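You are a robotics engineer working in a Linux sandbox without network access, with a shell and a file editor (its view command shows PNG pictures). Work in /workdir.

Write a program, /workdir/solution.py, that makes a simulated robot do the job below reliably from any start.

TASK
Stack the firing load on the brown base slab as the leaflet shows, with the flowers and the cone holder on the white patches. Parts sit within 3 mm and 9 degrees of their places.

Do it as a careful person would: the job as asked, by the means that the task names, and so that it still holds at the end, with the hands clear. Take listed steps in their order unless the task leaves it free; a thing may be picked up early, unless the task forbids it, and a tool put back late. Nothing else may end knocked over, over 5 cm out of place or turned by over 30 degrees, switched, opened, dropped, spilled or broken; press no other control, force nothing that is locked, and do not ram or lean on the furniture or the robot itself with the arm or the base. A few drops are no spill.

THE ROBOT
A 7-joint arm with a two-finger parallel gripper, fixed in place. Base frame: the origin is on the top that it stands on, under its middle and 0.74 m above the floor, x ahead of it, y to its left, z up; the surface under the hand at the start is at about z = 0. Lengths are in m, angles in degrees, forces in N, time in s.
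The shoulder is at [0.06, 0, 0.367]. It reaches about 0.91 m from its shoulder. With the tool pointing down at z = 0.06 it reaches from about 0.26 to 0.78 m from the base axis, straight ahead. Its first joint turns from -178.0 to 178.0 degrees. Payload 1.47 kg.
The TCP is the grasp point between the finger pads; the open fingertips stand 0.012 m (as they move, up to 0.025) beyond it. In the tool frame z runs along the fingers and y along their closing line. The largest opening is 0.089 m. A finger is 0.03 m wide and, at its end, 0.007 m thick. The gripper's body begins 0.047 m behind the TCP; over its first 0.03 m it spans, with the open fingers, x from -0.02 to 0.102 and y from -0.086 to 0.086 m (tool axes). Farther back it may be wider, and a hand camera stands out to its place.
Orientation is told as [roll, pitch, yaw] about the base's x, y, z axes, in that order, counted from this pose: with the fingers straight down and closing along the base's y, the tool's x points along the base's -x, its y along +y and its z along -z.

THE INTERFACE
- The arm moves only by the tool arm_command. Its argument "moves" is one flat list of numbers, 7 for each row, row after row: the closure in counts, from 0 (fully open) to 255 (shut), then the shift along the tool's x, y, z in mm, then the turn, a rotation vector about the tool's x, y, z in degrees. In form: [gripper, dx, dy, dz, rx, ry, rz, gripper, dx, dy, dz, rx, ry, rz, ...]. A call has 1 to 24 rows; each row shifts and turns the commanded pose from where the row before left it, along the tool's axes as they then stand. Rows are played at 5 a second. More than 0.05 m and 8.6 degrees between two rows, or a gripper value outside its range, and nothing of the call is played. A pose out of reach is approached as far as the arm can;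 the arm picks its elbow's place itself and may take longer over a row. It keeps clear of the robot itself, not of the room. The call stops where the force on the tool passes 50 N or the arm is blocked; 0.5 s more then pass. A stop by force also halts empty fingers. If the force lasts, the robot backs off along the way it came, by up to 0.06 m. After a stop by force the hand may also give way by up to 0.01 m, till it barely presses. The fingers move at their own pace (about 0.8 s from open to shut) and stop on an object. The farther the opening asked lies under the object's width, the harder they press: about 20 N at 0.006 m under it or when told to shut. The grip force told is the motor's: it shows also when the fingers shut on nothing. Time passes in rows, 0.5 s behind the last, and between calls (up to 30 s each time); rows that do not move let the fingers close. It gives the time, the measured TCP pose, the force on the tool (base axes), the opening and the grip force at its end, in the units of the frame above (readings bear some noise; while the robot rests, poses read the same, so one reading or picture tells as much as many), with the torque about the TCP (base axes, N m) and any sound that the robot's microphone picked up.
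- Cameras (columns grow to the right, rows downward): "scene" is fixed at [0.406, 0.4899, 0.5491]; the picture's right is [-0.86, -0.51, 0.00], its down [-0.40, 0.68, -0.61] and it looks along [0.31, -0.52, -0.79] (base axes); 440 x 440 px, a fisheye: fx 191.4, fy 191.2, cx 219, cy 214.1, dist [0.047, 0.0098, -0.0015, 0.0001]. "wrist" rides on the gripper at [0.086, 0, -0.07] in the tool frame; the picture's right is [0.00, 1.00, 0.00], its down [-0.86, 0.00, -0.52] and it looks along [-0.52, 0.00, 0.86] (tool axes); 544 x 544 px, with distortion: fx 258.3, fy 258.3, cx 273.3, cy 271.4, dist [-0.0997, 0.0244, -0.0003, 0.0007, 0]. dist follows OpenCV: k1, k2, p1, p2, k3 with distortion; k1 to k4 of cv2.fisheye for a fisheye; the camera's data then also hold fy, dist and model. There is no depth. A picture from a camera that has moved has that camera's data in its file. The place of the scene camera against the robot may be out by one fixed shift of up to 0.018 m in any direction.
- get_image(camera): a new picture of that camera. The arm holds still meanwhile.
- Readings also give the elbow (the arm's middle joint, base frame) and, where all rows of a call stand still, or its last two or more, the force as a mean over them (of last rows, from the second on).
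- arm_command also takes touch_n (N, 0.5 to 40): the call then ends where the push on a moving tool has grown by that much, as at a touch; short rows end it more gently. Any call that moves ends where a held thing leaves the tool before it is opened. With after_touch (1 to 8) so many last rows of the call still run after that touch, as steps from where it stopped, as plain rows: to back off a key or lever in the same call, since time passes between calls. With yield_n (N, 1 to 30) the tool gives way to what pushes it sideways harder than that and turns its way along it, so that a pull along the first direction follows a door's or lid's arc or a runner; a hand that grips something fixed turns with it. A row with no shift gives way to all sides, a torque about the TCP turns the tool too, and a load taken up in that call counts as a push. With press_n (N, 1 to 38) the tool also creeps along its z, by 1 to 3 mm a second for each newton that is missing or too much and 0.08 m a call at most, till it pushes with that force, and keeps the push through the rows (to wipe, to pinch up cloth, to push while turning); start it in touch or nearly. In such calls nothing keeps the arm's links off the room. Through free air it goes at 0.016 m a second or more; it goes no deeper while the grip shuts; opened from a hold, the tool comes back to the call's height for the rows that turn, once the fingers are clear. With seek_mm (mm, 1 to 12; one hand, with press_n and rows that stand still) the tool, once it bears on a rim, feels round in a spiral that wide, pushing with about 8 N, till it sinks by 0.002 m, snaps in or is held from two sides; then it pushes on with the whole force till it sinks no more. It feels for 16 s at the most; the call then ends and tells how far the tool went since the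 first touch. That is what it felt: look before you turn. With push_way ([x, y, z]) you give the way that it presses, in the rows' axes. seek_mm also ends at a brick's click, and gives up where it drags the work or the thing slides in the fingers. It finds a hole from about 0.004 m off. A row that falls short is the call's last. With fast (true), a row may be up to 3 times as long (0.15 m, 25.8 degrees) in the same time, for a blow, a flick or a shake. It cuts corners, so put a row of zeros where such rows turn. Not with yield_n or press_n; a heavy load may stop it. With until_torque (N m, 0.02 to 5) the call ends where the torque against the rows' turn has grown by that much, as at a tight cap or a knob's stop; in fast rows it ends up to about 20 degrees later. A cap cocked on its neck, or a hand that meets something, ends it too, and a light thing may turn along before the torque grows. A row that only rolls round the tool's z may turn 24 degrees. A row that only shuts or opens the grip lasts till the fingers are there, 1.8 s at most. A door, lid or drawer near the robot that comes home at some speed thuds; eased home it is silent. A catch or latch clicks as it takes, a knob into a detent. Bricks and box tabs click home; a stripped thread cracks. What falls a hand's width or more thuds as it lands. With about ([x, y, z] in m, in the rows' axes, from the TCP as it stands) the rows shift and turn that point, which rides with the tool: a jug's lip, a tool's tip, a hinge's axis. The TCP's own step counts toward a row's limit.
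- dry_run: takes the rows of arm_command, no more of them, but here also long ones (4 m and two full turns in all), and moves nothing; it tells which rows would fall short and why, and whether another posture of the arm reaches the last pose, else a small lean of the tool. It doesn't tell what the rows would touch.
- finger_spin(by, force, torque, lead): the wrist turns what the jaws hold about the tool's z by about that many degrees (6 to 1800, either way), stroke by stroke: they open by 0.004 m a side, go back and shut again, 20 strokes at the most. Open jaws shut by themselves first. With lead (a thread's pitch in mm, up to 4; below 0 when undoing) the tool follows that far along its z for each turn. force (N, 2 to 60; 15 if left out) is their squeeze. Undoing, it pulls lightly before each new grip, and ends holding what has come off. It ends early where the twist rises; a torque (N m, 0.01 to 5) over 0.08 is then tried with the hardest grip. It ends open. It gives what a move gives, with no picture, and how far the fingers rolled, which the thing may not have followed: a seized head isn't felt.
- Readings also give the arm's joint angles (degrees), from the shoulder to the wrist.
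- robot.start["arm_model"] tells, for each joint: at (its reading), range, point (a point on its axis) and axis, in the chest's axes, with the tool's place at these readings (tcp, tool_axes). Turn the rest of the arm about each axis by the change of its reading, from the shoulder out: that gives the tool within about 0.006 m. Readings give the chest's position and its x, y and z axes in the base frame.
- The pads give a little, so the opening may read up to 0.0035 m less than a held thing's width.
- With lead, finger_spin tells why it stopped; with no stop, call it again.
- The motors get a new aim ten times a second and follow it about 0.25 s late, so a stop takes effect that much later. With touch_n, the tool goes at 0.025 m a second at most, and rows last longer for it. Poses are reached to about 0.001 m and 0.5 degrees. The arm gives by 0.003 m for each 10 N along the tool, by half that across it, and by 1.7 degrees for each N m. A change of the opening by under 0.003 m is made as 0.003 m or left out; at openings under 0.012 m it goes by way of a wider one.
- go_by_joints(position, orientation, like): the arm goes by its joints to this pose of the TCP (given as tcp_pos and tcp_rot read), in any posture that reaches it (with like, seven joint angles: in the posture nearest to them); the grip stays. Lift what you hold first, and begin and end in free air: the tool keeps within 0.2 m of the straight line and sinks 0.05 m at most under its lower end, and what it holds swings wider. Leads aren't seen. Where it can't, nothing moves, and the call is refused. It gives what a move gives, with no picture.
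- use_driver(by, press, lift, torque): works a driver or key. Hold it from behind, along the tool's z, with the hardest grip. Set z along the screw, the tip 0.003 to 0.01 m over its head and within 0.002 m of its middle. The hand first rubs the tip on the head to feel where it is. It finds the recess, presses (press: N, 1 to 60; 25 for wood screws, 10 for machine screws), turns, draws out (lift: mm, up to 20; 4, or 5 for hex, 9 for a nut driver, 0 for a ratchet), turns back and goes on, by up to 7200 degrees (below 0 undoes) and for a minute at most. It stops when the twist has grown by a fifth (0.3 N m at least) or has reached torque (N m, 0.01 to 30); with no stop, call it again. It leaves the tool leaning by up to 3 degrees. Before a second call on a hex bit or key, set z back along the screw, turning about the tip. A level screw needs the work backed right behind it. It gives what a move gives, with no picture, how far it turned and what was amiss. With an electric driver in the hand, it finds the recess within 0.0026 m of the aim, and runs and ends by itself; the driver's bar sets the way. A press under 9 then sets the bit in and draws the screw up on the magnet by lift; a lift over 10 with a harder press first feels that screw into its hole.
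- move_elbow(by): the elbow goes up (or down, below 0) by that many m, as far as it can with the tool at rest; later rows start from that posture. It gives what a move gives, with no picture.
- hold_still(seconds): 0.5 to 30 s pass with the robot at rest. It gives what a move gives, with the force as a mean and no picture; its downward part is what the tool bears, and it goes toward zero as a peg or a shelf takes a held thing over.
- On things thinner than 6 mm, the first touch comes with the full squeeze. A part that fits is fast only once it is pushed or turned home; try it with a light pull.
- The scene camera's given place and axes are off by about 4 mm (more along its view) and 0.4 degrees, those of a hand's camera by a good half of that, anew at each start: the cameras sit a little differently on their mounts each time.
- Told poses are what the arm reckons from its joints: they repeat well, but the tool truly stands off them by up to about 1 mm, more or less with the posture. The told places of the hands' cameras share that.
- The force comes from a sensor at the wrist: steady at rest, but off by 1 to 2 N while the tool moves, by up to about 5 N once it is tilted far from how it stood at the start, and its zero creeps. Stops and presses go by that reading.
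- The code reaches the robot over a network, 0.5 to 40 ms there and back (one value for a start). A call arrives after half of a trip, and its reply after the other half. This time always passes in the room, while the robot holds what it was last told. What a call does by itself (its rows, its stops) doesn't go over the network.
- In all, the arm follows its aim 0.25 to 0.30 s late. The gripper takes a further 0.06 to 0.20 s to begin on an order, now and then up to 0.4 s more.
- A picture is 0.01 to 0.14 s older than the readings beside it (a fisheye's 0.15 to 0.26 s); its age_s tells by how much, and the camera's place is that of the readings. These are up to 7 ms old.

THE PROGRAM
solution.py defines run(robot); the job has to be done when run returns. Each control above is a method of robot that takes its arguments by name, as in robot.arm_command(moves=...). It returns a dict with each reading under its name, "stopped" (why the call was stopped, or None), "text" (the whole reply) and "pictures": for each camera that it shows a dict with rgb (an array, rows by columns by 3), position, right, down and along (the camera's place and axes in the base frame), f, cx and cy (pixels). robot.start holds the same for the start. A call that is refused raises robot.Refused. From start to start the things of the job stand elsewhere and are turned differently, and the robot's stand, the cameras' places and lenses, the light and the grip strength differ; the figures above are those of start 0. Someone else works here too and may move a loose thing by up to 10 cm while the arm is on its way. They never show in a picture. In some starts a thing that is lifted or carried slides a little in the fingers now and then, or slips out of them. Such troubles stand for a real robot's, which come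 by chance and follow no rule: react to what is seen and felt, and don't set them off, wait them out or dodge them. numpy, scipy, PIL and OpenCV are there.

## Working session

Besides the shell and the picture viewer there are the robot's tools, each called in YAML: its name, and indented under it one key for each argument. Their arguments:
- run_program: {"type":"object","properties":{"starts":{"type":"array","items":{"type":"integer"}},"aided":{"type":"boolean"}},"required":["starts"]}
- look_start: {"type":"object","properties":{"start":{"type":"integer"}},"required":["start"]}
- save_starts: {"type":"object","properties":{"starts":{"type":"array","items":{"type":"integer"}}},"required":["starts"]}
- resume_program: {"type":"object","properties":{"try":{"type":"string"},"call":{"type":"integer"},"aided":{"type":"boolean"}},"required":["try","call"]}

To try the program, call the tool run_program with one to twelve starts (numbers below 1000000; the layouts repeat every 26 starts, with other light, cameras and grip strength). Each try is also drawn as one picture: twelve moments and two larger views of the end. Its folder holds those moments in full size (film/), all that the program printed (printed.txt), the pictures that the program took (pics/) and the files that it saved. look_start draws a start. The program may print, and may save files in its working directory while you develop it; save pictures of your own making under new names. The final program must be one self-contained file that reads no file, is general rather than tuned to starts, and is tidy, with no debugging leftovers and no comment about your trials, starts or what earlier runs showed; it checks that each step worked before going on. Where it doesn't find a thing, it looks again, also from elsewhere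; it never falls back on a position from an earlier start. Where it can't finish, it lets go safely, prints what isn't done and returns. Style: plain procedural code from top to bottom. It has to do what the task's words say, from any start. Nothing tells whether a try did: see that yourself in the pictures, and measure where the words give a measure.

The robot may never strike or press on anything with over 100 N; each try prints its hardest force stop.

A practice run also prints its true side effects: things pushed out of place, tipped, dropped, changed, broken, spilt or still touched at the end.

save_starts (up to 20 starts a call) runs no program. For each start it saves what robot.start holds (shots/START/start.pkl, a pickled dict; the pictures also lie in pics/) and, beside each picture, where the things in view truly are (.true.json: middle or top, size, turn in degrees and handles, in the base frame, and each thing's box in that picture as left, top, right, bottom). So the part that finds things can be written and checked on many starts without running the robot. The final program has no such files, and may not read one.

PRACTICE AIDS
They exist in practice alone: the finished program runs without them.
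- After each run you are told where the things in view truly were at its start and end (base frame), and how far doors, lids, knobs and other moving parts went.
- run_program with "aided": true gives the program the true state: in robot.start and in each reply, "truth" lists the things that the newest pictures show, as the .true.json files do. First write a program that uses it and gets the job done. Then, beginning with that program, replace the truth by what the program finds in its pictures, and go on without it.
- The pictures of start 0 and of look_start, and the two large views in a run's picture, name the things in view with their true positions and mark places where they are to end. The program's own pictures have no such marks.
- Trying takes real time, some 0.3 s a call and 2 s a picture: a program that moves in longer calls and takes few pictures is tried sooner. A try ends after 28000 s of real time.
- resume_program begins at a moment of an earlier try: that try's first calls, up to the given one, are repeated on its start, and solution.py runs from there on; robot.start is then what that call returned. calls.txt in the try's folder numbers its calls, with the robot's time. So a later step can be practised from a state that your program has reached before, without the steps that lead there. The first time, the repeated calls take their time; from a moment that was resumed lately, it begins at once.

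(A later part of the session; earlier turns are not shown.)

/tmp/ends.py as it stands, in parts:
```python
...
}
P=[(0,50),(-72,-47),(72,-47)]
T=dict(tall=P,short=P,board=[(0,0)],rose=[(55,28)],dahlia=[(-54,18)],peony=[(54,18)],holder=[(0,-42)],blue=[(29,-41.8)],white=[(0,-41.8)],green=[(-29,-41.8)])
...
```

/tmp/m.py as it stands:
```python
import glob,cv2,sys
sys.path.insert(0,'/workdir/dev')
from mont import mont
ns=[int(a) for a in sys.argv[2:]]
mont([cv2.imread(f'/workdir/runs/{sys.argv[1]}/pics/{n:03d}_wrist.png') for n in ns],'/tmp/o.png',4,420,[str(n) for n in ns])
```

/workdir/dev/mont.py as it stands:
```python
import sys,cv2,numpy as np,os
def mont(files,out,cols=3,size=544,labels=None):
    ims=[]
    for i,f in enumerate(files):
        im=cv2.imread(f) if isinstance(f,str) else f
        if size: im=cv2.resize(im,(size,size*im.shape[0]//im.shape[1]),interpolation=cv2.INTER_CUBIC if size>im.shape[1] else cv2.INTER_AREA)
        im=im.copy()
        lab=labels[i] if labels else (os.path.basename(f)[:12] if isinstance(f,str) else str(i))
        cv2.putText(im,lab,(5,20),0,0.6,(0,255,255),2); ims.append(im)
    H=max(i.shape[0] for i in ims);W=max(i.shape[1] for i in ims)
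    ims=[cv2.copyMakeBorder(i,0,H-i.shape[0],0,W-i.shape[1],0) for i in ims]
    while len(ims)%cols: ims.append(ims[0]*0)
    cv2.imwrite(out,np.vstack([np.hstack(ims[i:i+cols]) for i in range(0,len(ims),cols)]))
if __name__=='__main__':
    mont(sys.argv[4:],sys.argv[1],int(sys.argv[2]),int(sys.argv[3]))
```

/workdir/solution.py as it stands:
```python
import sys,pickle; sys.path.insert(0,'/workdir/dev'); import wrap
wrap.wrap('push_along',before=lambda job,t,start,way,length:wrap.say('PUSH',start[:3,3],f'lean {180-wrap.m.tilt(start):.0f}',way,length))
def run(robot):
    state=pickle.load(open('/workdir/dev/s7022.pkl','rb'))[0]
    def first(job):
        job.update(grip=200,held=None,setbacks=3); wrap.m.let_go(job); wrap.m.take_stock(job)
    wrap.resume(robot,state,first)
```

resume_program:
  try: "055_start7022"
  call: 522
  aided: false

```text
start 7022: the program ran to its end; ended at 1131 s after 205 calls; force stops 0; side effects: none; picture: runs/057_start7022/film.png
truly, at the start (base frame, m): kiln base slab middle [0.628, -0.076, 0.026], turned 142.0 degrees; tall kiln prop middle [0.509, -0.128, 0.056], turned 27.0 degrees; tall kiln prop middle [0.441, 0.303, 0.056], turned 140.0 degrees; tall kiln prop middle [0.293, 0.175, 0.056], turned -116.0 degrees; kiln shelf board middle [0.855, -0.172, 0.029], turned 135.0 degrees; short kiln prop middle [0.263, -0.002, 0.013], turned -50.0 degrees; short kiln prop middle [0.348, 0.089, 0.047], turned -2.0 degrees; short kiln prop middle [0.389, 0.144, 0.047], turned -120.0 degrees; kiln shelf board middle [0.738, -0.288, 0.029], turned 135.0 degrees; unfired rose middle [0.442, 0.174, 0.03], turned -135.0 degrees; unfired dahlia middle [0.381, 0.223, 0.028], turned -80.0 degrees; unfired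 peony middle [0.516, 0.133, 0.03], turned -131.0 degrees; cone holder middle [0.643, 0.088, 0.02], turned 159.0 degrees; green firing cone middle [0.477, 0.255, 0.041], turned 135.0 degrees; white firing cone middle [0.575, 0.155, 0.041], turned 135.0 degrees; blue firing cone middle [0.526, 0.205, 0.041], turned 135.0 degrees
truly, at the end (base frame, m): kiln base slab middle [0.628, -0.076, 0.026], turned 142.0 degrees; tall kiln prop middle [0.601, 0.005, 0.074], turned -140.0 degrees; kiln shelf board middle [0.629, -0.077, 0.105], turned 142.0 degrees; short kiln prop middle [0.601, 0.005, 0.144], turned -144.0 degrees; short kiln prop middle [0.714, -0.084, 0.144], turned 33.0 degrees; short kiln prop middle [0.598, -0.116, 0.144], turned -115.0 degrees; kiln shelf board middle [0.629, -0.076, 0.166], turned 142.0 degrees; unfired rose middle [0.568, -0.065, 0.048], turned -51.0 degrees; unfired peony middle [0.575, -0.058, 0.127], turned -112.0 degrees; cone holder middle [0.654, -0.043, 0.038], turned 141.0 degrees; white firing cone middle [0.654, -0.043, 0.063], turned 140.0 degrees; blue firing cone middle [0.631, -0.025, 0.063], turned 140.0 degrees; kiln ware board middle [0.621, -0.052, 0.012], turned 135.0 degrees; firing load leaflet middle [0.42, -0.258, 0.133], turned 136.0 degrees
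Setback: the short prop cannot be picked up
calls 205 pics 42 440s {'arm_command': 170, 'go_by_joints': 131, 'hold_still': 36, 'get_image': 31}
```

```bash
cd /workdir/runs/057_start7022; cut -c1-200 trace.txt; ls pics | grep png | tr '\n' ' '
```

```text
[19 p6 820s] survey short prop L 0.73 19
[19 p6 820s] CHECK
[25 p8 847s]   board s0.92 [ 1.1 -0.7]
[25 p8 847s]   dahlia s0.80/36 [0.7 0.9]
[25 p8 847s]   peony s0.79 [-0.8  0.7]
[25 p8 847s]   short s0.71 [-1.1  0.4]
[25 p8 847s]   short s0.69 [-0.4  0.8]
[39 p11 867s] study short prop s0.98 tilt 91
[39 p11 867s] PUSH [360.2 -60.3  39.8] lean 0 [-0.7  0.7  0. ] 60
[45 p12 884s]   short s0.42/7 [ 0.4 -0.5]
[64 p15 906s] study short prop s0.42 tilt 99
[64 p15 906s]   REQ ('hold_still', '', [0.2764, 0.0248, 0.1261], [-0.5, -0.1, 0.1], 0.0)
[64 p15 906s] ## Setback: the short prop cannot be picked up
[84 p21 933s] survey short prop L 0.70 19
[84 p21 933s] CHECK
[90 p23 962s]   board s0.91 [-0. -0.]
[90 p23 962s]   dahlia s0.82/36 [-0.1 -0.1]
[90 p23 962s]   peony s0.81 [-0.1 -0.2]
[90 p23 962s]   short s0.74 [-0.   0.4]
[90 p23 962s]   short s0.72 [-0.  -0.1]
[102 p26 980s] study short prop s0.92 tilt 92
[102 p26 980s] PICK short [295 -50  13] y-86 p18 lying
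[108 p27 990s]   short s1.00 [-0.4 -0.1]
[112 p27 996s]  w24.0
[112 p27 996s]  SET DOWN [508.4 119.5  24.4] tilt 90
[117 p28 1004s]  hand s0.95 [0. 0. 0.] 
[119 p28 1008s]  gap 1.6 [0.3 0.4] 
[134 p31 1024s] study short prop s0.86 tilt 90
[134 p31 1024s] PICK short [473 127  25] y-191 p-42 lying
[140 p32 1036s]   short s0.90 [-0.4  0.3]
[144 p32 1042s]  w24.0
[144 p32 1042s]  SET DOWN [390.4 226.   12. ] tilt 0
[146 p32 1043s] REFUSED go_by_joints it found no way there; nothing moved [ 57.9  19.2  -0.1 125.5 -44.1  70.4 -32.7]
[151 p33 1050s]  hand s0.47 [0. 0. 0.] 
[153 p33 1054s]  gap 0.5 [ 0.1 -0.2] 
[155 p33 1057s] PICK short [390 226  47] y74 p-0 
[161 p34 1068s]   short s0.83 [ 0.7 -1.7]
[165 p34 1075s]  w24.9
[169 p35 1081s]  hand s0.66 [0. 0. 0.] 
[169 p35 1081s]   board s0.84 [-0.2 -0.3]
[171 p35 1086s]  gap 0.0 [0.3 0.4] 
[175 p36 1089s]   board s0.89 [-0.1  0. ]
[175 p36 1089s]   short s0.63 [-0.4  0.2]
[175 p36 1089s]  off [-0.2  0.3]
[175 p36 1089s] CHECK
[182 p38 1099s]   board s0.92 [0.3 0.3]
[182 p38 1099s]   dahlia s0.83/36 [ 0.1 -0.2]
[182 p38 1099s]   peony s0.85 [ 0.  -0.1]
[182 p38 1099s]   short s0.76 [0.1 0.1]
[182 p38 1099s]   short s0.71 [-0.1  0. ]
[182 p38 1099s]   short s0.70 [ 0.6 -0.2]
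[182 p38 1099s] PICK board [ 738 -289   28] y-226 p-18 
[187 p39 1106s]   board s1.00 [-0.6  1. ]
[191 p39 1112s]  w25.5
[191 p39 1112s]  peek
[195 p40 1117s]   short s0.69 [ 0.  -0.6]
[195 p40 1117s]   short s0.85 [ 0.1 -0.6]
[195 p40 1117s]   short s0.74 [-0.9  0.8]
[198 p41 1121s]  hand s0.99 [-0.7 -0.1  1.4] ry-0.1
[200 p41 1126s]  gap 0.2 [0.  0.4] 
[204 p42 1130s]   board s1.00 [0.7 0.4]
[204 p42 1130s]  off [-1.  -0.8]
573_wrist.png 576_wrist.png 579_wrist.png 582_wrist.png 585_wrist.png 588_wrist.png 592_wrist.png 595_wrist.png 599_wrist.png 604_wrist.png 609_wrist.png 615_wrist.png 625_wrist.png 630_wrist.png 635_wrist.png 640_wrist.png 643_wrist.png 646_wrist.png 649_wrist.png 652_wrist.png 655_wrist.png 659_wrist.png 662_wrist.png 666_wrist.png 671_wrist.png 674_wrist.png 680_wrist.png 689_wrist.png 699_wrist.png 702_wrist.png 707_wrist.png 713_wrist.png 724_wrist.png 735_wrist.png 743_wrist.png 749_wrist.png 753_wrist.png 756_wrist.png 761_wrist.png 769_wrist.png 773_wrist.png 779_wrist.png 
```

```bash
cd /workdir/dev; python /tmp/m.py 057_start7022 625 630 635 666 671 680 699 779
```

```text
(no output)
```

View /tmp/o.png

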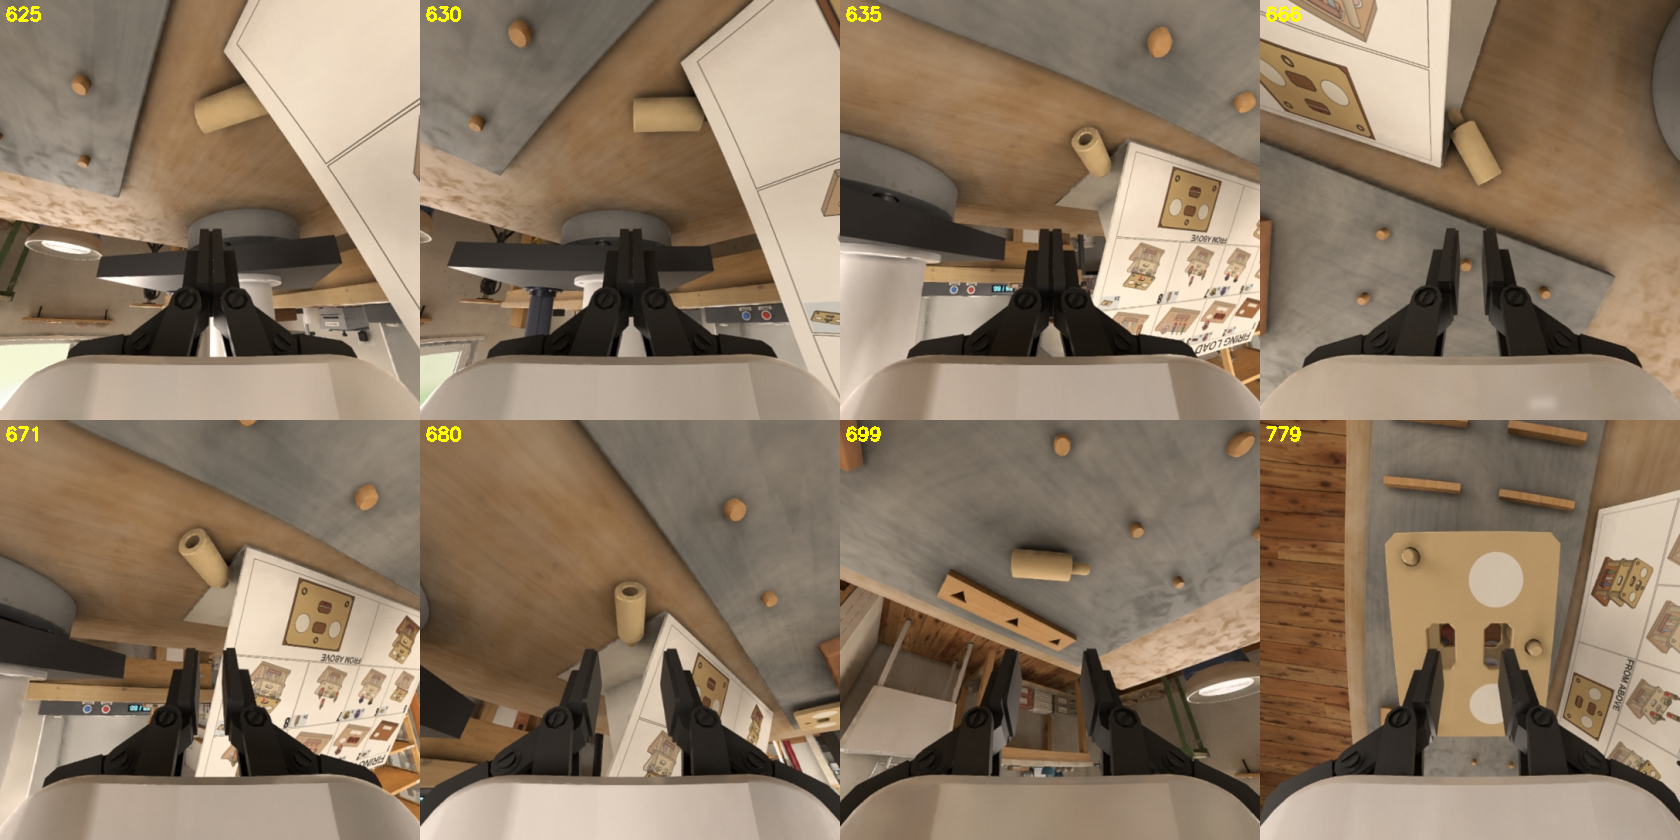

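```bash
cd /workdir; diff dev/main_v055.py dev/main.py; awk 'length > 120' dev/main.py; cp dev/main.py solution.py; cp dev/main.py dev/main_v058.py; python -c "import solution; print(solution.run)"; rm -rf __pycache__; grep -n "open(\|pickle\|truth\|wrap\b" solution.py; wc -l solution.py
```

```text
302c302
<               if thing['kind'] in LOAD and not part['flat']]
---
>               if thing['kind'] in LOAD + ['leaflet'] and part['colour'] and not part['flat']]
1227a1228
>         shifts = np.r_[0, -4, 4, np.sort((corners - centre) @ across)[[0, -1]]]  # at its middle, or else at an end
1229,1230c1230,1231
<                                  max(lowest(thing), 12) + 3.5) for shift in (0, -4, 4)]).reshape(-1, 4, 4)
<         cost = np.zeros(len(starts))
---
>                                  max(lowest(thing), 12) + 3.5) for shift in shifts])
>         cost = prices = 6 * lean_cost(starts) + 300 * (abs(shifts) > 4)[:, None, None]
1233c1234
<             cost = np.maximum(cost, awkwardness(stroke @ starts, others, finger_points(0, 0)) + 6 * lean_cost(starts))
---
>             cost = np.maximum(cost, awkwardness(stroke @ starts, others, finger_points(0, 0)) + prices)
1239c1240,1241
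<                 plans.append((grasp_cost + length / 6, starts[cost.argmin()], way, length))
---
>                 start = starts.reshape(-1, 4, 4)[cost.argmin()]
>                 plans.append((grasp_cost + length / 6 + cost.min() / 10, start, way, length))
<function run at 0x7f2977d85b20>
1561 solution.py
```

run_program:
  starts: [7032,7034,7035,7036,7037,7038,7039,7040,7041,7042,7043,7044]
  aided: false

```text
start 7032: the program ran to its end; ended at 2975 s after 1503 calls; force stops 0; side effects: none; picture: runs/058_start7032/film.png
truly, at the start (base frame, m): kiln base slab middle [0.543, 0.004, 0.026], turned 136.0 degrees; tall kiln prop middle [0.322, 0.112, 0.056], turned 5.0 degrees; tall kiln prop middle [0.239, 0.13, 0.056], turned -57.0 degrees; tall kiln prop middle [0.292, 0.329, 0.056], turned -118.0 degrees; kiln shelf board middle [0.794, -0.096, 0.029], turned 136.0 degrees; short kiln prop middle [0.466, -0.076, 0.047], turned -9.0 degrees; short kiln prop middle [0.331, 0.241, 0.047], turned -165.0 degrees; short kiln prop middle [0.261, 0.246, 0.047], turned 103.0 degrees; kiln shelf board middle [0.68, -0.214, 0.029], turned 136.0 degrees; unfired rose middle [0.387, 0.225, 0.03], turned 136.0 degrees; unfired dahlia middle [0.338, 0.372, 0.028], turned 149.0 degrees; unfired peony middle [0.163, 0.2, 0.03], turned -128.0 degrees; cone holder middle [0.699, 0.025, 0.02], turned 105.0 degrees; green firing cone middle [0.405, 0.322, 0.041], turned 136.0 degrees; white firing cone middle [0.505, 0.224, 0.041], turned 136.0 degrees; blue firing cone middle [0.455, 0.273, 0.041], turned 136.0 degrees
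truly, at the end (base frame, m): kiln base slab middle [0.543, 0.004, 0.026], turned 136.0 degrees; tall kiln prop middle [0.524, 0.089, 0.074], turned 41.0 degrees; tall kiln prop middle [0.509, -0.031, 0.074], turned -127.0 degrees; kiln shelf board middle [0.474, -0.119, 0.025], turned 136.0 degrees; short kiln prop middle [0.524, 0.089, 0.144], turned 116.0 degrees; short kiln prop middle [0.627, -0.012, 0.144], turned -170.0 degrees; short kiln prop middle [0.509, -0.031, 0.144], turned 127.0 degrees; kiln shelf board middle [0.543, 0.004, 0.105], turned 136.0 degrees; unfired rose middle [0.484, 0.023, 0.048], turned 123.0 degrees; unfired dahlia middle [0.569, -0.046, 0.125], turned 96.0 degrees; unfired peony middle [0.492, 0.028, 0.127], turned -131.0 degrees; cone holder middle [0.573, 0.034, 0.038], turned 136.0 degrees; kiln ware board middle [0.557, 0.018, 0.012], turned 136.0 degrees; firing load leaflet middle [0.371, -0.229, 0.133], turned 136.0 degrees
Setback: the board is not where it was seen
Setback: the fingers did not get round the peony
Setback: no board is to be seen
Setback: no board is to be seen
Setback: no board is to be seen
Setback: no board is to be seen
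Setback: no board is to be seen
Setback: no board is to be seen
Setback: no board is to be seen
Setback: no board is to be seen
Setback: no board is to be seen
Setback: no board is to be seen
Setback: no board is to be seen
Setback: no board is to be seen
Setback: no board is to be seen
Setback: no board is to be seen
Not done: the board is not in its place on the board.

start 7034: the program ran to its end; ended at 681 s after 444 calls; force stops 0; side effects: none; picture: runs/058_start7034/film.png
truly, at the start (base frame, m): kiln base slab middle [0.436, -0.438, 0.026], turned 89.0 degrees; tall kiln prop middle [0.304, -0.231, 0.056], turned -136.0 degrees; tall kiln prop middle [0.363, -0.154, 0.056], turned -157.0 degrees; tall kiln prop middle [0.319, -0.03, 0.056], turned -126.0 degrees; kiln shelf board middle [0.534, -0.69, 0.029], turned 89.0 degrees; short kiln prop middle [0.6, -0.437, 0.047], turned 180.0 degrees; short kiln prop middle [0.535, -0.147, 0.047], turned -21.0 degrees; short kiln prop middle [0.317, -0.131, 0.047], turned 146.0 degrees; kiln shelf board middle [0.369, -0.687, 0.029], turned 89.0 degrees; unfired rose middle [0.577, -0.035, 0.03], turned 130.0 degrees; unfired dahlia middle [0.452, -0.158, 0.028], turned 92.0 degrees; unfired peony middle [0.323, -0.356, 0.03], turned 37.0 degrees; cone holder middle [0.543, -0.516, 0.02], turned 73.0 degrees; green firing cone middle [0.575, -0.121, 0.041], turned 89.0 degrees; white firing cone middle [0.572, -0.261, 0.041], turned 89.0 degrees; blue firing cone middle [0.574, -0.191, 0.041], turned 89.0 degrees
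truly, at the end (base frame, m): kiln base slab middle [0.436, -0.438, 0.026], turned 89.0 degrees; tall kiln prop middle [0.481, -0.511, 0.074], turned -31.0 degrees; kiln shelf board middle [0.436, -0.437, 0.105], turned 89.0 degrees; short kiln prop middle [0.386, -0.437, 0.144], turned 166.0 degrees; short kiln prop middle [0.481, -0.511, 0.144], turned 29.0 degrees; kiln shelf board middle [0.436, -0.438, 0.166], turned 89.0 degrees; unfired rose middle [0.409, -0.381, 0.048], turned 120.0 degrees; unfired peony middle [0.42, -0.383, 0.127], turned 38.0 degrees; cone holder middle [0.478, -0.439, 0.038], turned 88.0 degrees; blue firing cone middle [0.479, -0.41, 0.063], turned 88.0 degrees; kiln ware board middle [0.456, -0.439, 0.012], turned 89.0 degrees; firing load leaflet middle [0.172, -0.377, 0.133], turned 90.0 degrees

start 7035: the program ran to its end; ended at 808 s after 499 calls; force stops 0; side effects: none; picture: runs/058_start7035/film.png
truly, at the start (base frame, m): kiln base slab middle [0.43, 0.435, 0.026], turned 180.0 degrees; tall kiln prop middle [0.29, 0.494, 0.056], turned -135.0 degrees; tall kiln prop middle [0.046, 0.404, 0.056], turned -3.0 degrees; tall kiln prop middle [0.13, 0.512, 0.056], turned -85.0 degrees; kiln shelf board middle [0.68, 0.538, 0.029], turned 180.0 degrees; short kiln prop middle [0.499, 0.296, 0.047], turned 55.0 degrees; short kiln prop middle [0.103, 0.314, 0.047], turned -76.0 degrees; short kiln prop middle [0.109, 0.363, 0.047], turned -157.0 degrees; kiln shelf board middle [0.68, 0.373, 0.029], turned 180.0 degrees; unfired rose middle [0.026, 0.317, 0.03], turned -154.0 degrees; unfired dahlia middle [0.028, 0.462, 0.028], turned 112.0 degrees; unfired peony middle [0.189, 0.472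, 0.03], turned -84.0 degrees; cone holder middle [0.494, 0.567, 0.02], turned -165.0 degrees; green firing cone middle [0.11, 0.568, 0.041], turned 180.0 degrees; white firing cone middle [0.25, 0.568, 0.041], turned 180.0 degrees; blue firing cone middle [0.18, 0.568, 0.041], turned 180.0 degrees
truly, at the end (base frame, m): kiln base slab middle [0.43, 0.435, 0.026], turned 180.0 degrees; tall kiln prop middle [0.502, 0.482, 0.074], turned 160.0 degrees; tall kiln prop middle [0.358, 0.482, 0.074], turned 82.0 degrees; kiln shelf board middle [0.43, 0.435, 0.105], turned 180.0 degrees; short kiln prop middle [0.502, 0.482, 0.144], turned 47.0 degrees; short kiln prop middle [0.359, 0.482, 0.144], turned 14.0 degrees; short kiln prop middle [0.43, 0.385, 0.144], turned -75.0 degrees; kiln shelf board middle [0.43, 0.434, 0.166], turned 180.0 degrees; unfired rose middle [0.375, 0.408, 0.048], turned -163.0 degrees; unfired peony middle [0.376, 0.417, 0.127], turned -67.0 degrees; cone holder middle [0.431, 0.478, 0.038], turned -179.0 degrees; blue firing cone middle [0.402, 0.477, 0.063], turned -179.0 degrees; kiln ware board middle [0.43, 0.455, 0.012], turned 180.0 degrees; firing load leaflet middle [0.43, 0.17, 0.133], turned 180.0 degrees
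Setback: the fingers missed the holder

start 7036: the program ran to its end; ended at 918 s after 566 calls; force stops 0; side effects: none; picture: runs/058_start7036/film.png
truly, at the start (base frame, m): kiln base slab middle [0.429, 0.432, 0.026], turned 179.0 degrees; tall kiln prop middle [0.336, 0.602, 0.056], turned 12.0 degrees; tall kiln prop middle [0.053, 0.578, 0.056], turned -44.0 degrees; tall kiln prop middle [0.134, 0.343, 0.056], turned 29.0 degrees; kiln shelf board middle [0.68, 0.533, 0.029], turned 179.0 degrees; short kiln prop middle [0.227, 0.321, 0.047], turned -80.0 degrees; short kiln prop middle [0.022, 0.467, 0.047], turned 68.0 degrees; short kiln prop middle [0.043, 0.419, 0.047], turned 73.0 degrees; kiln shelf board middle [0.678, 0.368, 0.029], turned 179.0 degrees; unfired rose middle [0.164, 0.486, 0.03], turned 179.0 degrees; unfired dahlia middle [0.079, 0.486, 0.028], turned 179.0 degrees; unfired peony middle [0.268, 0.511, 0.03], turned -82.0 degrees; cone holder middle [0.456, 0.551, 0.02], turned -163.0 degrees; green firing cone middle [0.11, 0.568, 0.041], turned 179.0 degrees; blue firing cone middle [0.18, 0.568, 0.041], turned 179.0 degrees
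truly, at the end (base frame, m): kiln base slab middle [0.429, 0.432, 0.026], turned 179.0 degrees; kiln shelf board middle [0.429, 0.433, 0.105], turned 179.0 degrees; short kiln prop middle [0.429, 0.382, 0.144], turned 155.0 degrees; short kiln prop middle [0.501, 0.479, 0.144], turned 168.0 degrees; kiln shelf board middle [0.429, 0.432, 0.166], turned 180.0 degrees; unfired rose middle [0.372, 0.404, 0.048], turned -174.0 degrees; unfired peony middle [0.376, 0.414, 0.127], turned -45.0 degrees; cone holder middle [0.429, 0.475, 0.038], turned 179.0 degrees; blue firing cone middle [0.4, 0.474, 0.063], turned 179.0 degrees; kiln ware board middle [0.429, 0.452, 0.012], turned 179.0 degrees; firing load leaflet middle [0.423, 0.163, 0.133], turned 179.0 degrees
Setback: the board slipped out of the fingers
Setback: the short prop slipped out of the fingers

start 7037: the program ran to its end; ended at 813 s after 524 calls; force stops 0; side effects: none; picture: runs/058_start7037/film.png
truly, at the start (base frame, m): kiln base slab middle [0.612, -0.067, 0.026], turned 135.0 degrees; tall kiln prop middle [0.631, 0.105, 0.056], turned 152.0 degrees; tall kiln prop middle [0.318, 0.071, 0.056], turned 9.0 degrees; tall kiln prop middle [0.252, 0.13, 0.056], turned -160.0 degrees; kiln shelf board middle [0.861, -0.171, 0.029], turned 135.0 degrees; short kiln prop middle [0.271, 0.251, 0.013], turned -133.0 degrees; short kiln prop middle [0.453, 0.333, 0.047], turned -47.0 degrees; short kiln prop middle [0.363, 0.087, 0.047], turned 133.0 degrees; kiln shelf board middle [0.745, -0.288, 0.029], turned 135.0 degrees; unfired rose middle [0.475, 0.169, 0.03], turned -83.0 degrees; unfired dahlia middle [0.376, 0.228, 0.028], turned 150.0 degrees; unfired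 peony middle [0.441, -0.042, 0.03], turned 71.0 degrees; cone holder middle [0.701, 0.011, 0.02], turned 162.0 degrees; green firing cone middle [0.479, 0.253, 0.041], turned 135.0 degrees; white firing cone middle [0.578, 0.154, 0.041], turned 135.0 degrees; blue firing cone middle [0.529, 0.204, 0.041], turned 135.0 degrees
truly, at the end (base frame, m): kiln base slab middle [0.612, -0.067, 0.026], turned 135.0 degrees; tall kiln prop middle [0.576, -0.103, 0.074], turned 153.0 degrees; kiln shelf board middle [0.611, -0.067, 0.105], turned 135.0 degrees; short kiln prop middle [0.576, -0.103, 0.144], turned 9.0 degrees; short kiln prop middle [0.696, -0.085, 0.144], turned -175.0 degrees; kiln shelf board middle [0.612, -0.067, 0.166], turned 135.0 degrees; unfired rose middle [0.552, -0.049, 0.048], turned -46.0 degrees; unfired dahlia middle [0.636, -0.117, 0.125], turned 97.0 degrees; unfired peony middle [0.56, -0.041, 0.127], turned 105.0 degrees; cone holder middle [0.642, -0.037, 0.038], turned 135.0 degrees; blue firing cone middle [0.621, -0.017, 0.063], turned 135.0 degrees; kiln ware board middle [0.626, -0.053, 0.012], turned 135.0 degrees; firing load leaflet middle [0.437, -0.274, 0.133], turned 136.0 degrees
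Setback: the peony slipped out of the fingers

start 7038: the program ran to its end; ended at 728 s after 470 calls; force stops 0; side effects: none; picture: runs/058_start7038/film.png
truly, at the start (base frame, m): kiln base slab middle [0.612, -0.067, 0.026], turned 135.0 degrees; tall kiln prop middle [0.52, -0.141, 0.056], turned 129.0 degrees; tall kiln prop middle [0.307, 0.184, 0.056], turned -2.0 degrees; tall kiln prop middle [0.433, 0.292, 0.056], turned 84.0 degrees; kiln shelf board middle [0.861, -0.171, 0.029], turned 135.0 degrees; short kiln prop middle [0.513, 0.291, 0.047], turned 175.0 degrees; short kiln prop middle [0.25, 0.145, 0.047], turned -117.0 degrees; short kiln prop middle [0.339, 0.12, 0.047], turned -145.0 degrees; kiln shelf board middle [0.745, -0.288, 0.029], turned 135.0 degrees; unfired rose middle [0.437, 0.14, 0.03], turned -24.0 degrees; unfired dahlia middle [0.399, 0.216, 0.028], turned 135.0 degrees; unfired peony middle [0.503, 0.066, 0.03], turned 95.0 degrees; cone holder middle [0.686, 0.048, 0.02], turned -99.0 degrees; green firing cone middle [0.479, 0.253, 0.041], turned 135.0 degrees; white firing cone middle [0.578, 0.154, 0.041], turned 135.0 degrees; blue firing cone middle [0.529, 0.204, 0.041], turned 135.0 degrees
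truly, at the end (base frame, m): kiln base slab middle [0.612, -0.067, 0.026], turned 135.0 degrees; tall kiln prop middle [0.576, -0.103, 0.074], turned 156.0 degrees; kiln shelf board middle [0.612, -0.067, 0.105], turned 135.0 degrees; short kiln prop middle [0.577, -0.102, 0.144], turned 160.0 degrees; short kiln prop middle [0.696, -0.085, 0.144], turned -131.0 degrees; kiln shelf board middle [0.612, -0.067, 0.166], turned 135.0 degrees; unfired rose middle [0.553, -0.049, 0.048], turned -10.0 degrees; cone holder middle [0.642, -0.037, 0.038], turned 135.0 degrees; white firing cone middle [0.641, -0.037, 0.063], turned 135.0 degrees; blue firing cone middle [0.621, -0.017, 0.063], turned 135.0 degrees; kiln ware board middle [0.626, -0.053, 0.012], turned 135.0 degrees; firing load leaflet middle [0.441, -0.274, 0.133], turned 133.0 degrees

start 7039: the program ran to its end; ended at 679 s after 436 calls; force stops 0; side effects: none; picture: runs/058_start7039/film.png
truly, at the start (base frame, m): kiln base slab middle [0.625, -0.08, 0.026], turned 156.0 degrees; tall kiln prop middle [0.44, 0.072, 0.056], turned 24.0 degrees; tall kiln prop middle [0.338, 0.06, 0.056], turned -158.0 degrees; tall kiln prop middle [0.399, 0.151, 0.056], turned -127.0 degrees; kiln shelf board middle [0.867, -0.173, 0.029], turned 134.0 degrees; short kiln prop middle [0.669, 0.111, 0.047], turned 62.0 degrees; short kiln prop middle [0.384, 0.081, 0.047], turned -175.0 degrees; short kiln prop middle [0.32, 0.192, 0.047], turned -123.0 degrees; kiln shelf board middle [0.749, -0.289, 0.029], turned 134.0 degrees; unfired rose middle [0.436, 0.321, 0.03], turned -159.0 degrees; unfired dahlia middle [0.447, 0.181, 0.028], turned -56.0 degrees; unfired peony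 middle [0.512, 0.086, 0.03], turned -144.0 degrees; cone holder middle [0.711, 0.024, 0.02], turned 134.0 degrees; green firing cone middle [0.489, 0.254, 0.041], turned 134.0 degrees; white firing cone middle [0.587, 0.154, 0.041], turned 134.0 degrees; blue firing cone middle [0.538, 0.204, 0.041], turned 134.0 degrees
truly, at the end (base frame, m): kiln base slab middle [0.625, -0.08, 0.026], turned 156.0 degrees; tall kiln prop middle [0.71, -0.066, 0.074], turned 37.0 degrees; tall kiln prop middle [0.579, -0.007, 0.074], turned 166.0 degrees; kiln shelf board middle [0.626, -0.08, 0.105], turned 156.0 degrees; short kiln prop middle [0.605, -0.126, 0.144], turned 82.0 degrees; short kiln prop middle [0.711, -0.066, 0.144], turned -106.0 degrees; short kiln prop middle [0.579, -0.008, 0.144], turned -105.0 degrees; kiln shelf board middle [0.626, -0.08, 0.166], turned 156.0 degrees; unfired rose middle [0.563, -0.083, 0.048], turned -148.0 degrees; unfired peony middle [0.57, -0.074, 0.127], turned -75.0 degrees; cone holder middle [0.643, -0.042, 0.038], turned 156.0 degrees; blue firing cone middle [0.616, -0.031, 0.063], turned 156.0 degrees; kiln ware board middle [0.633, -0.053, 0.012], turned 134.0 degrees; firing load leaflet middle [0.43, -0.273, 0.133], turned 139.0 degrees

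start 7040: the program ran to its end; ended at 710 s after 458 calls; force stops 0; side effects: none; picture: runs/058_start7040/film.png
truly, at the start (base frame, m): kiln base slab middle [0.612, -0.067, 0.026], turned 135.0 degrees; tall kiln prop middle [0.606, 0.192, 0.056], turned 2.0 degrees; tall kiln prop middle [0.491, 0.299, 0.056], turned -159.0 degrees; tall kiln prop middle [0.254, 0.146, 0.056], turned -175.0 degrees; kiln shelf board middle [0.861, -0.171, 0.029], turned 135.0 degrees; short kiln prop middle [0.445, -0.088, 0.047], turned 142.0 degrees; short kiln prop middle [0.361, 0.103, 0.047], turned 13.0 degrees; short kiln prop middle [0.314, 0.069, 0.047], turned 21.0 degrees; kiln shelf board middle [0.745, -0.288, 0.029], turned 135.0 degrees; unfired rose middle [0.46, 0.157, 0.03], turned 135.0 degrees; unfired dahlia middle [0.416, 0.31, 0.028], turned 39.0 degrees; unfired peony middle [0.41, 0.05, 0.03], turned -172.0 degrees; cone holder middle [0.704, 0.025, 0.02], turned 135.0 degrees; green firing cone middle [0.479, 0.253, 0.041], turned 135.0 degrees; white firing cone middle [0.578, 0.154, 0.041], turned 135.0 degrees; blue firing cone middle [0.529, 0.204, 0.041], turned 135.0 degrees
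truly, at the end (base frame, m): kiln base slab middle [0.612, -0.067, 0.026], turned 135.0 degrees; tall kiln prop middle [0.576, -0.103, 0.074], turned -165.0 degrees; kiln shelf board middle [0.612, -0.068, 0.105], turned 135.0 degrees; short kiln prop middle [0.577, -0.103, 0.144], turned 35.0 degrees; short kiln prop middle [0.696, -0.085, 0.144], turned 9.0 degrees; kiln shelf board middle [0.612, -0.068, 0.166], turned 135.0 degrees; unfired rose middle [0.553, -0.047, 0.048], turned 118.0 degrees; cone holder middle [0.642, -0.037, 0.038], turned 135.0 degrees; blue firing cone middle [0.621, -0.017, 0.063], turned 135.0 degrees; kiln ware board middle [0.626, -0.053, 0.012], turned 135.0 degrees; firing load leaflet middle [0.406, -0.246, 0.133], turned 136.0 degrees

start 7041: the program ran to its end; ended at 816 s after 531 calls; force stops 0; side effects: none; picture: runs/058_start7041/film.png
truly, at the start (base frame, m): kiln base slab middle [0.605, -0.061, 0.026], turned 136.0 degrees; tall kiln prop middle [0.404, 0.027, 0.056], turned -63.0 degrees; tall kiln prop middle [0.344, 0.131, 0.056], turned 169.0 degrees; tall kiln prop middle [0.295, 0.081, 0.056], turned -124.0 degrees; kiln shelf board middle [0.856, -0.161, 0.029], turned 136.0 degrees; short kiln prop middle [0.456, -0.085, 0.047], turned 155.0 degrees; short kiln prop middle [0.521, 0.252, 0.047], turned -52.0 degrees; short kiln prop middle [0.326, 0.2, 0.047], turned 8.0 degrees; kiln shelf board middle [0.741, -0.28, 0.029], turned 136.0 degrees; unfired rose middle [0.45, 0.16, 0.03], turned 136.0 degrees; unfired dahlia middle [0.401, 0.237, 0.028], turned 31.0 degrees; unfired peony middle [0.55, 0.106, 0.03], turned -32.0 degrees; cone holder middle [0.756, -0.025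, 0.02], turned -150.0 degrees; green firing cone middle [0.468, 0.257, 0.041], turned 136.0 degrees; white firing cone middle [0.569, 0.16, 0.041], turned 136.0 degrees; blue firing cone middle [0.518, 0.208, 0.041], turned 136.0 degrees
truly, at the end (base frame, m): kiln base slab middle [0.605, -0.061, 0.026], turned 136.0 degrees; tall kiln prop middle [0.571, -0.097, 0.074], turned -62.0 degrees; kiln shelf board middle [0.605, -0.06, 0.105], turned 136.0 degrees; short kiln prop middle [0.571, -0.097, 0.144], turned -49.0 degrees; short kiln prop middle [0.69, -0.077, 0.144], turned 42.0 degrees; kiln shelf board middle [0.606, -0.061, 0.166], turned 136.0 degrees; unfired rose middle [0.546, -0.042, 0.048], turned 152.0 degrees; unfired dahlia middle [0.632, -0.11, 0.125], turned 20.0 degrees; unfired peony middle [0.556, -0.036, 0.127], turned -31.0 degrees; cone holder middle [0.635, -0.032, 0.038], turned 136.0 degrees; blue firing cone middle [0.614, -0.012, 0.063], turned 136.0 degrees; kiln ware board middle [0.619, -0.047, 0.012], turned 136.0 degrees; firing load leaflet middle [0.425, -0.254, 0.133], turned 135.0 degrees

start 7042: the program ran to its end; ended at 794 s after 526 calls; force stops 0; side effects: none; picture: runs/058_start7042/film.png
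truly, at the start (base frame, m): kiln base slab middle [0.541, 0.004, 0.026], turned 135.0 degrees; tall kiln prop middle [0.317, 0.093, 0.056], turned -57.0 degrees; tall kiln prop middle [0.262, 0.115, 0.056], turned 101.0 degrees; tall kiln prop middle [0.206, 0.226, 0.056], turned 93.0 degrees; kiln shelf board middle [0.791, -0.1, 0.029], turned 135.0 degrees; short kiln prop middle [0.159, 0.112, 0.012], turned 137.0 degrees; short kiln prop middle [0.344, 0.192, 0.047], turned -140.0 degrees; short kiln prop middle [0.27, 0.207, 0.047], turned -47.0 degrees; kiln shelf board middle [0.674, -0.217, 0.029], turned 135.0 degrees; unfired rose middle [0.356, 0.26, 0.03], turned 129.0 degrees; unfired dahlia middle [0.329, 0.352, 0.028], turned 169.0 degrees; unfired peony middle [0.491, 0.152, 0.03], turned 0.0 degrees; cone holder middle [0.66, 0.072, 0.02], turned 67.0 degrees; green firing cone middle [0.408, 0.324, 0.041], turned 135.0 degrees; white firing cone middle [0.507, 0.225, 0.041], turned 135.0 degrees; blue firing cone middle [0.458, 0.274, 0.041], turned 135.0 degrees
truly, at the end (base frame, m): kiln base slab middle [0.541, 0.004, 0.026], turned 135.0 degrees; tall kiln prop middle [0.505, -0.032, 0.074], turned -58.0 degrees; tall kiln prop middle [0.625, -0.014, 0.074], turned 173.0 degrees; kiln shelf board middle [0.54, 0.003, 0.166], turned 135.0 degrees; short kiln prop middle [0.505, -0.032, 0.144], turned -143.0 degrees; short kiln prop middle [0.625, -0.014, 0.144], turned 126.0 degrees; kiln shelf board middle [0.541, 0.004, 0.105], turned 135.0 degrees; unfired rose middle [0.482, 0.024, 0.048], turned 156.0 degrees; unfired peony middle [0.491, 0.029, 0.127], turned -5.0 degrees; cone holder middle [0.571, 0.033, 0.038], turned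 135.0 degrees; blue firing cone middle [0.55, 0.054, 0.063], turned 135.0 degrees; kiln ware board middle [0.555, 0.018, 0.012], turned 135.0 degrees; firing load leaflet middle [0.365, -0.202, 0.133], turned 133.0 degrees

start 7043: the program ran to its end; ended at 809 s after 495 calls; force stops 0; side effects: none; picture: runs/058_start7043/film.png
truly, at the start (base frame, m): kiln base slab middle [0.703, -0.069, 0.026], turned -139.0 degrees; tall kiln prop middle [0.39, -0.039, 0.056], turned -134.0 degrees; tall kiln prop middle [0.35, 0.046, 0.056], turned 135.0 degrees; tall kiln prop middle [0.407, 0.184, 0.056], turned -30.0 degrees; kiln shelf board middle [0.861, -0.171, 0.029], turned 135.0 degrees; short kiln prop middle [0.564, -0.038, 0.047], turned -34.0 degrees; short kiln prop middle [0.377, 0.238, 0.047], turned 93.0 degrees; short kiln prop middle [0.365, 0.125, 0.047], turned -158.0 degrees; kiln shelf board middle [0.745, -0.288, 0.029], turned 135.0 degrees; unfired rose middle [0.46, 0.157, 0.03], turned 135.0 degrees; unfired dahlia middle [0.418, 0.285, 0.028], turned -37.0 degrees; unfired peony middle [0.552, -0.151, 0.03], turned -102.0 degrees; cone holder middle [0.628, 0.099, 0.02], turned -41.0 degrees; green firing cone middle [0.479, 0.253, 0.041], turned 135.0 degrees; white firing cone middle [0.578, 0.154, 0.041], turned 135.0 degrees; blue firing cone middle [0.529, 0.204, 0.041], turned 135.0 degrees
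truly, at the end (base frame, m): kiln base slab middle [0.703, -0.069, 0.026], turned -139.0 degrees; tall kiln prop middle [0.727, 0.014, 0.074], turned 150.0 degrees; tall kiln prop middle [0.618, -0.08, 0.074], turned 117.0 degrees; kiln shelf board middle [0.703, -0.069, 0.105], turned -139.0 degrees; short kiln prop middle [0.736, -0.106, 0.144], turned 54.0 degrees; short kiln prop middle [0.727, 0.014, 0.144], turned -128.0 degrees; short kiln prop middle [0.618, -0.08, 0.144], turned -47.0 degrees; kiln shelf board middle [0.704, -0.068, 0.166], turned -140.0 degrees; unfired dahlia middle [0.756, -0.047, 0.125], turned 16.0 degrees; cone holder middle [0.676, -0.037, 0.038], turned -140.0 degrees; green firing cone middle [0.699, -0.018, 0.063], turned -141.0 degrees; white firing cone middle [0.676, -0.037, 0.063], turned -140.0 degrees; blue firing cone middle [0.654, -0.056, 0.063], turned -140.0 degrees; kiln ware board middle [0.626, -0.053, 0.012], turned 135.0 degrees; firing load leaflet middle [0.425, -0.254, 0.133], turned 135.0 degrees
Setback: the tall prop slipped out of the fingers

start 7044: the program ran to its end; ended at 738 s after 484 calls; force stops 0; side effects: none; picture: runs/058_start7044/film.png
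truly, at the start (base frame, m): kiln base slab middle [0.612, -0.067, 0.026], turned 135.0 degrees; tall kiln prop middle [0.634, -0.23, 0.056], turned -134.0 degrees; tall kiln prop middle [0.422, 0.124, 0.056], turned -13.0 degrees; tall kiln prop middle [0.303, 0.197, 0.056], turned 89.0 degrees; kiln shelf board middle [0.861, -0.171, 0.029], turned 135.0 degrees; short kiln prop middle [0.484, 0.006, 0.047], turned 66.0 degrees; short kiln prop middle [0.51, 0.269, 0.047], turned -126.0 degrees; short kiln prop middle [0.33, 0.084, 0.047], turned -35.0 degrees; kiln shelf board middle [0.745, -0.288, 0.029], turned 135.0 degrees; unfired rose middle [0.431, 0.319, 0.03], turned 6.0 degrees; unfired dahlia middle [0.247, 0.127, 0.028], turned -83.0 degrees; unfired peony middle [0.446, -0.074, 0.03], turned -176.0 degrees; cone holder middle [0.704, 0.025, 0.02], turned 135.0 degrees; white firing cone middle [0.578, 0.154, 0.041], turned 135.0 degrees; blue firing cone middle [0.529, 0.204, 0.041], turned 135.0 degrees; firing load leaflet middle [0.449, -0.287, 0.133], turned 136.0 degrees
truly, at the end (base frame, m): kiln base slab middle [0.612, -0.067, 0.026], turned 135.0 degrees; tall kiln prop middle [0.577, -0.103, 0.074], turned -22.0 degrees; kiln shelf board middle [0.613, -0.067, 0.105], turned 135.0 degrees; short kiln prop middle [0.697, -0.085, 0.144], turned 166.0 degrees; short kiln prop middle [0.577, -0.103, 0.144], turned 106.0 degrees; kiln shelf board middle [0.612, -0.067, 0.166], turned 136.0 degrees; unfired rose middle [0.554, -0.049, 0.048], turned -18.0 degrees; unfired dahlia middle [0.639, -0.119, 0.125], turned -132.0 degrees; unfired peony middle [0.561, -0.041, 0.127], turned -170.0 degrees; cone holder middle [0.641, -0.037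, 0.038], turned 135.0 degrees; blue firing cone middle [0.621, -0.017, 0.063], turned 135.0 degrees; kiln ware board middle [0.626, -0.053, 0.012], turned 135.0 degrees; firing load leaflet middle [0.449, -0.287, 0.133], turned 136.0 degrees
```

```bash
cd /workdir/runs; python - <<'EOF'
import re
s=open('/tmp/ends.py').read()
new='''E={
7034:((436,-438,89),[('tall',481,-511,74),('board',436,-437,105,89),('short',386,-437,144),('short',481,-511,144),('board',436,-438,166,89),('rose',409,-381,48),('peony',420,-383,127),('holder',478,-439,38,88),('blue',479,-410,63,88)]),
7035:((430,435,180),[('tall',502,482,74),('tall',358,482,74),('board',430,435,105,180),('short',502,482,144),('short',359,482,144),('short',430,385,144),('board',430,434,166,180),('rose',375,408,48),('peony',376,417,127),('holder',431,478,38,-179),('blue',402,477,63,-179)]),
7036:((429,432,179),[('board',429,433,105,179),('short',429,382,144),('short',501,479,144),('board',429,432,166,180),('rose',372,404,48),('peony',376,414,127),('holder',429,475,38,179),('blue',400,474,63,179)]),
7037:((612,-67,135),[('tall',576,-103,74),('board',611,-67,105,135),('short',576,-103,144),('short',696,-85,144),('board',612,-67,166,135),('rose',552,-49,48),('dahlia',636,-117,125),('peony',560,-41,127),('holder',642,-37,38,135),('blue',621,-17,63,135)]),
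7038:((612,-67,135),[('tall',576,-103,74),('board',612,-67,105,135),('short',577,-102,144),('short',696,-85,144),('board',612,-67,166,135),('rose',553,-49,48),('holder',642,-37,38,135),('white',641,-37,63,135),('blue',621,-17,63,135)]),
7039:((625,-80,156),[('tall',710,-66,74),('tall',579,-7,74),('board',626,-80,105,156),('short',605,-126,144),('short',711,-66,144),('short',579,-8,144),('board',626,-80,166,156),('rose',563,-83,48),('peony',570,-74,127),('holder',643,-42,38,156),('blue',616,-31,63,156)]),
7040:((612,-67,135),[('tall',576,-103,74),('board',612,-68,105,135),('short',577,-103,144),('short',696,-85,144),('board',612,-68,166,135),('rose',553,-47,48),('holder',642,-37,38,135),('blue',621,-17,63,135)]),
7041:((605,-61,136),[('tall',571,-97,74),('board',605,-60,105,136),('short',571,-97,144),('short',690,-77,144),('board',606,-61,166,136),('rose',546,-42,48),('dahlia',632,-110,125),('peony',556,-36,127),('holder',635,-32,38,136),('blue',614,-12,63,136)]),
7042:((541,4,135),[('tall',505,-32,74),('tall',625,-14,74),('board',540,3,166,135),('short',505,-32,144),('short',625,-14,144),('board',541,4,105,135),('rose',482,24,48),('peony',491,29,127),('holder',571,33,38,135),('blue',550,54,63,135)]),
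7043:((703,-69,-139),[('tall',727,14,74),('tall',618,-80,74),('board',703,-69,105,-139),('short',736,-106,144),('short',727,14,144),('short',618,-80,144),('board',704,-68,166,-140),('dahlia',756,-47,125),('holder',676,-37,38,-140),('green',699,-18,63,-141),('white',676,-37,63,-140),('blue',654,-56,63,-140)]),
7044:((612,-67,135),[('tall',577,-103,74),('board',613,-67,105,135),('short',697,-85,144),('short',577,-103,144),('board',612,-67,166,136),('rose',554,-49,48),('dahlia',639,-119,125),('peony',561,-41,127),('holder',641,-37,38,135),('blue',621,-17,63,135)]),
}
P='''
exec(s[:s.index('E={')]+new+s[s.index('P=[(0,50)')+2:])
EOF
```

```text
7034 worst 1.5 mm (rose) worst turn 1 9 listed
7035 worst 1.4 mm (holder) worst turn 1 11 listed
7036 worst 1.8 mm (rose) worst turn 1 8 listed
7037 worst 1.7 mm (dahlia) worst turn 0 10 listed
7038 worst 1.1 mm (rose) worst turn 0 9 listed
7039 worst 1.7 mm (peony) worst turn 0 11 listed
7040 worst 1.0 mm (board) worst turn 0 8 listed
7041 worst 2.4 mm (peony) worst turn 0 10 listed
7042 worst 1.4 mm (board) worst turn 0 10 listed
7043 worst 1.6 mm (green) worst turn 2 12 listed
7044 worst 1.9 mm (dahlia) worst turn 1 10 listed
```

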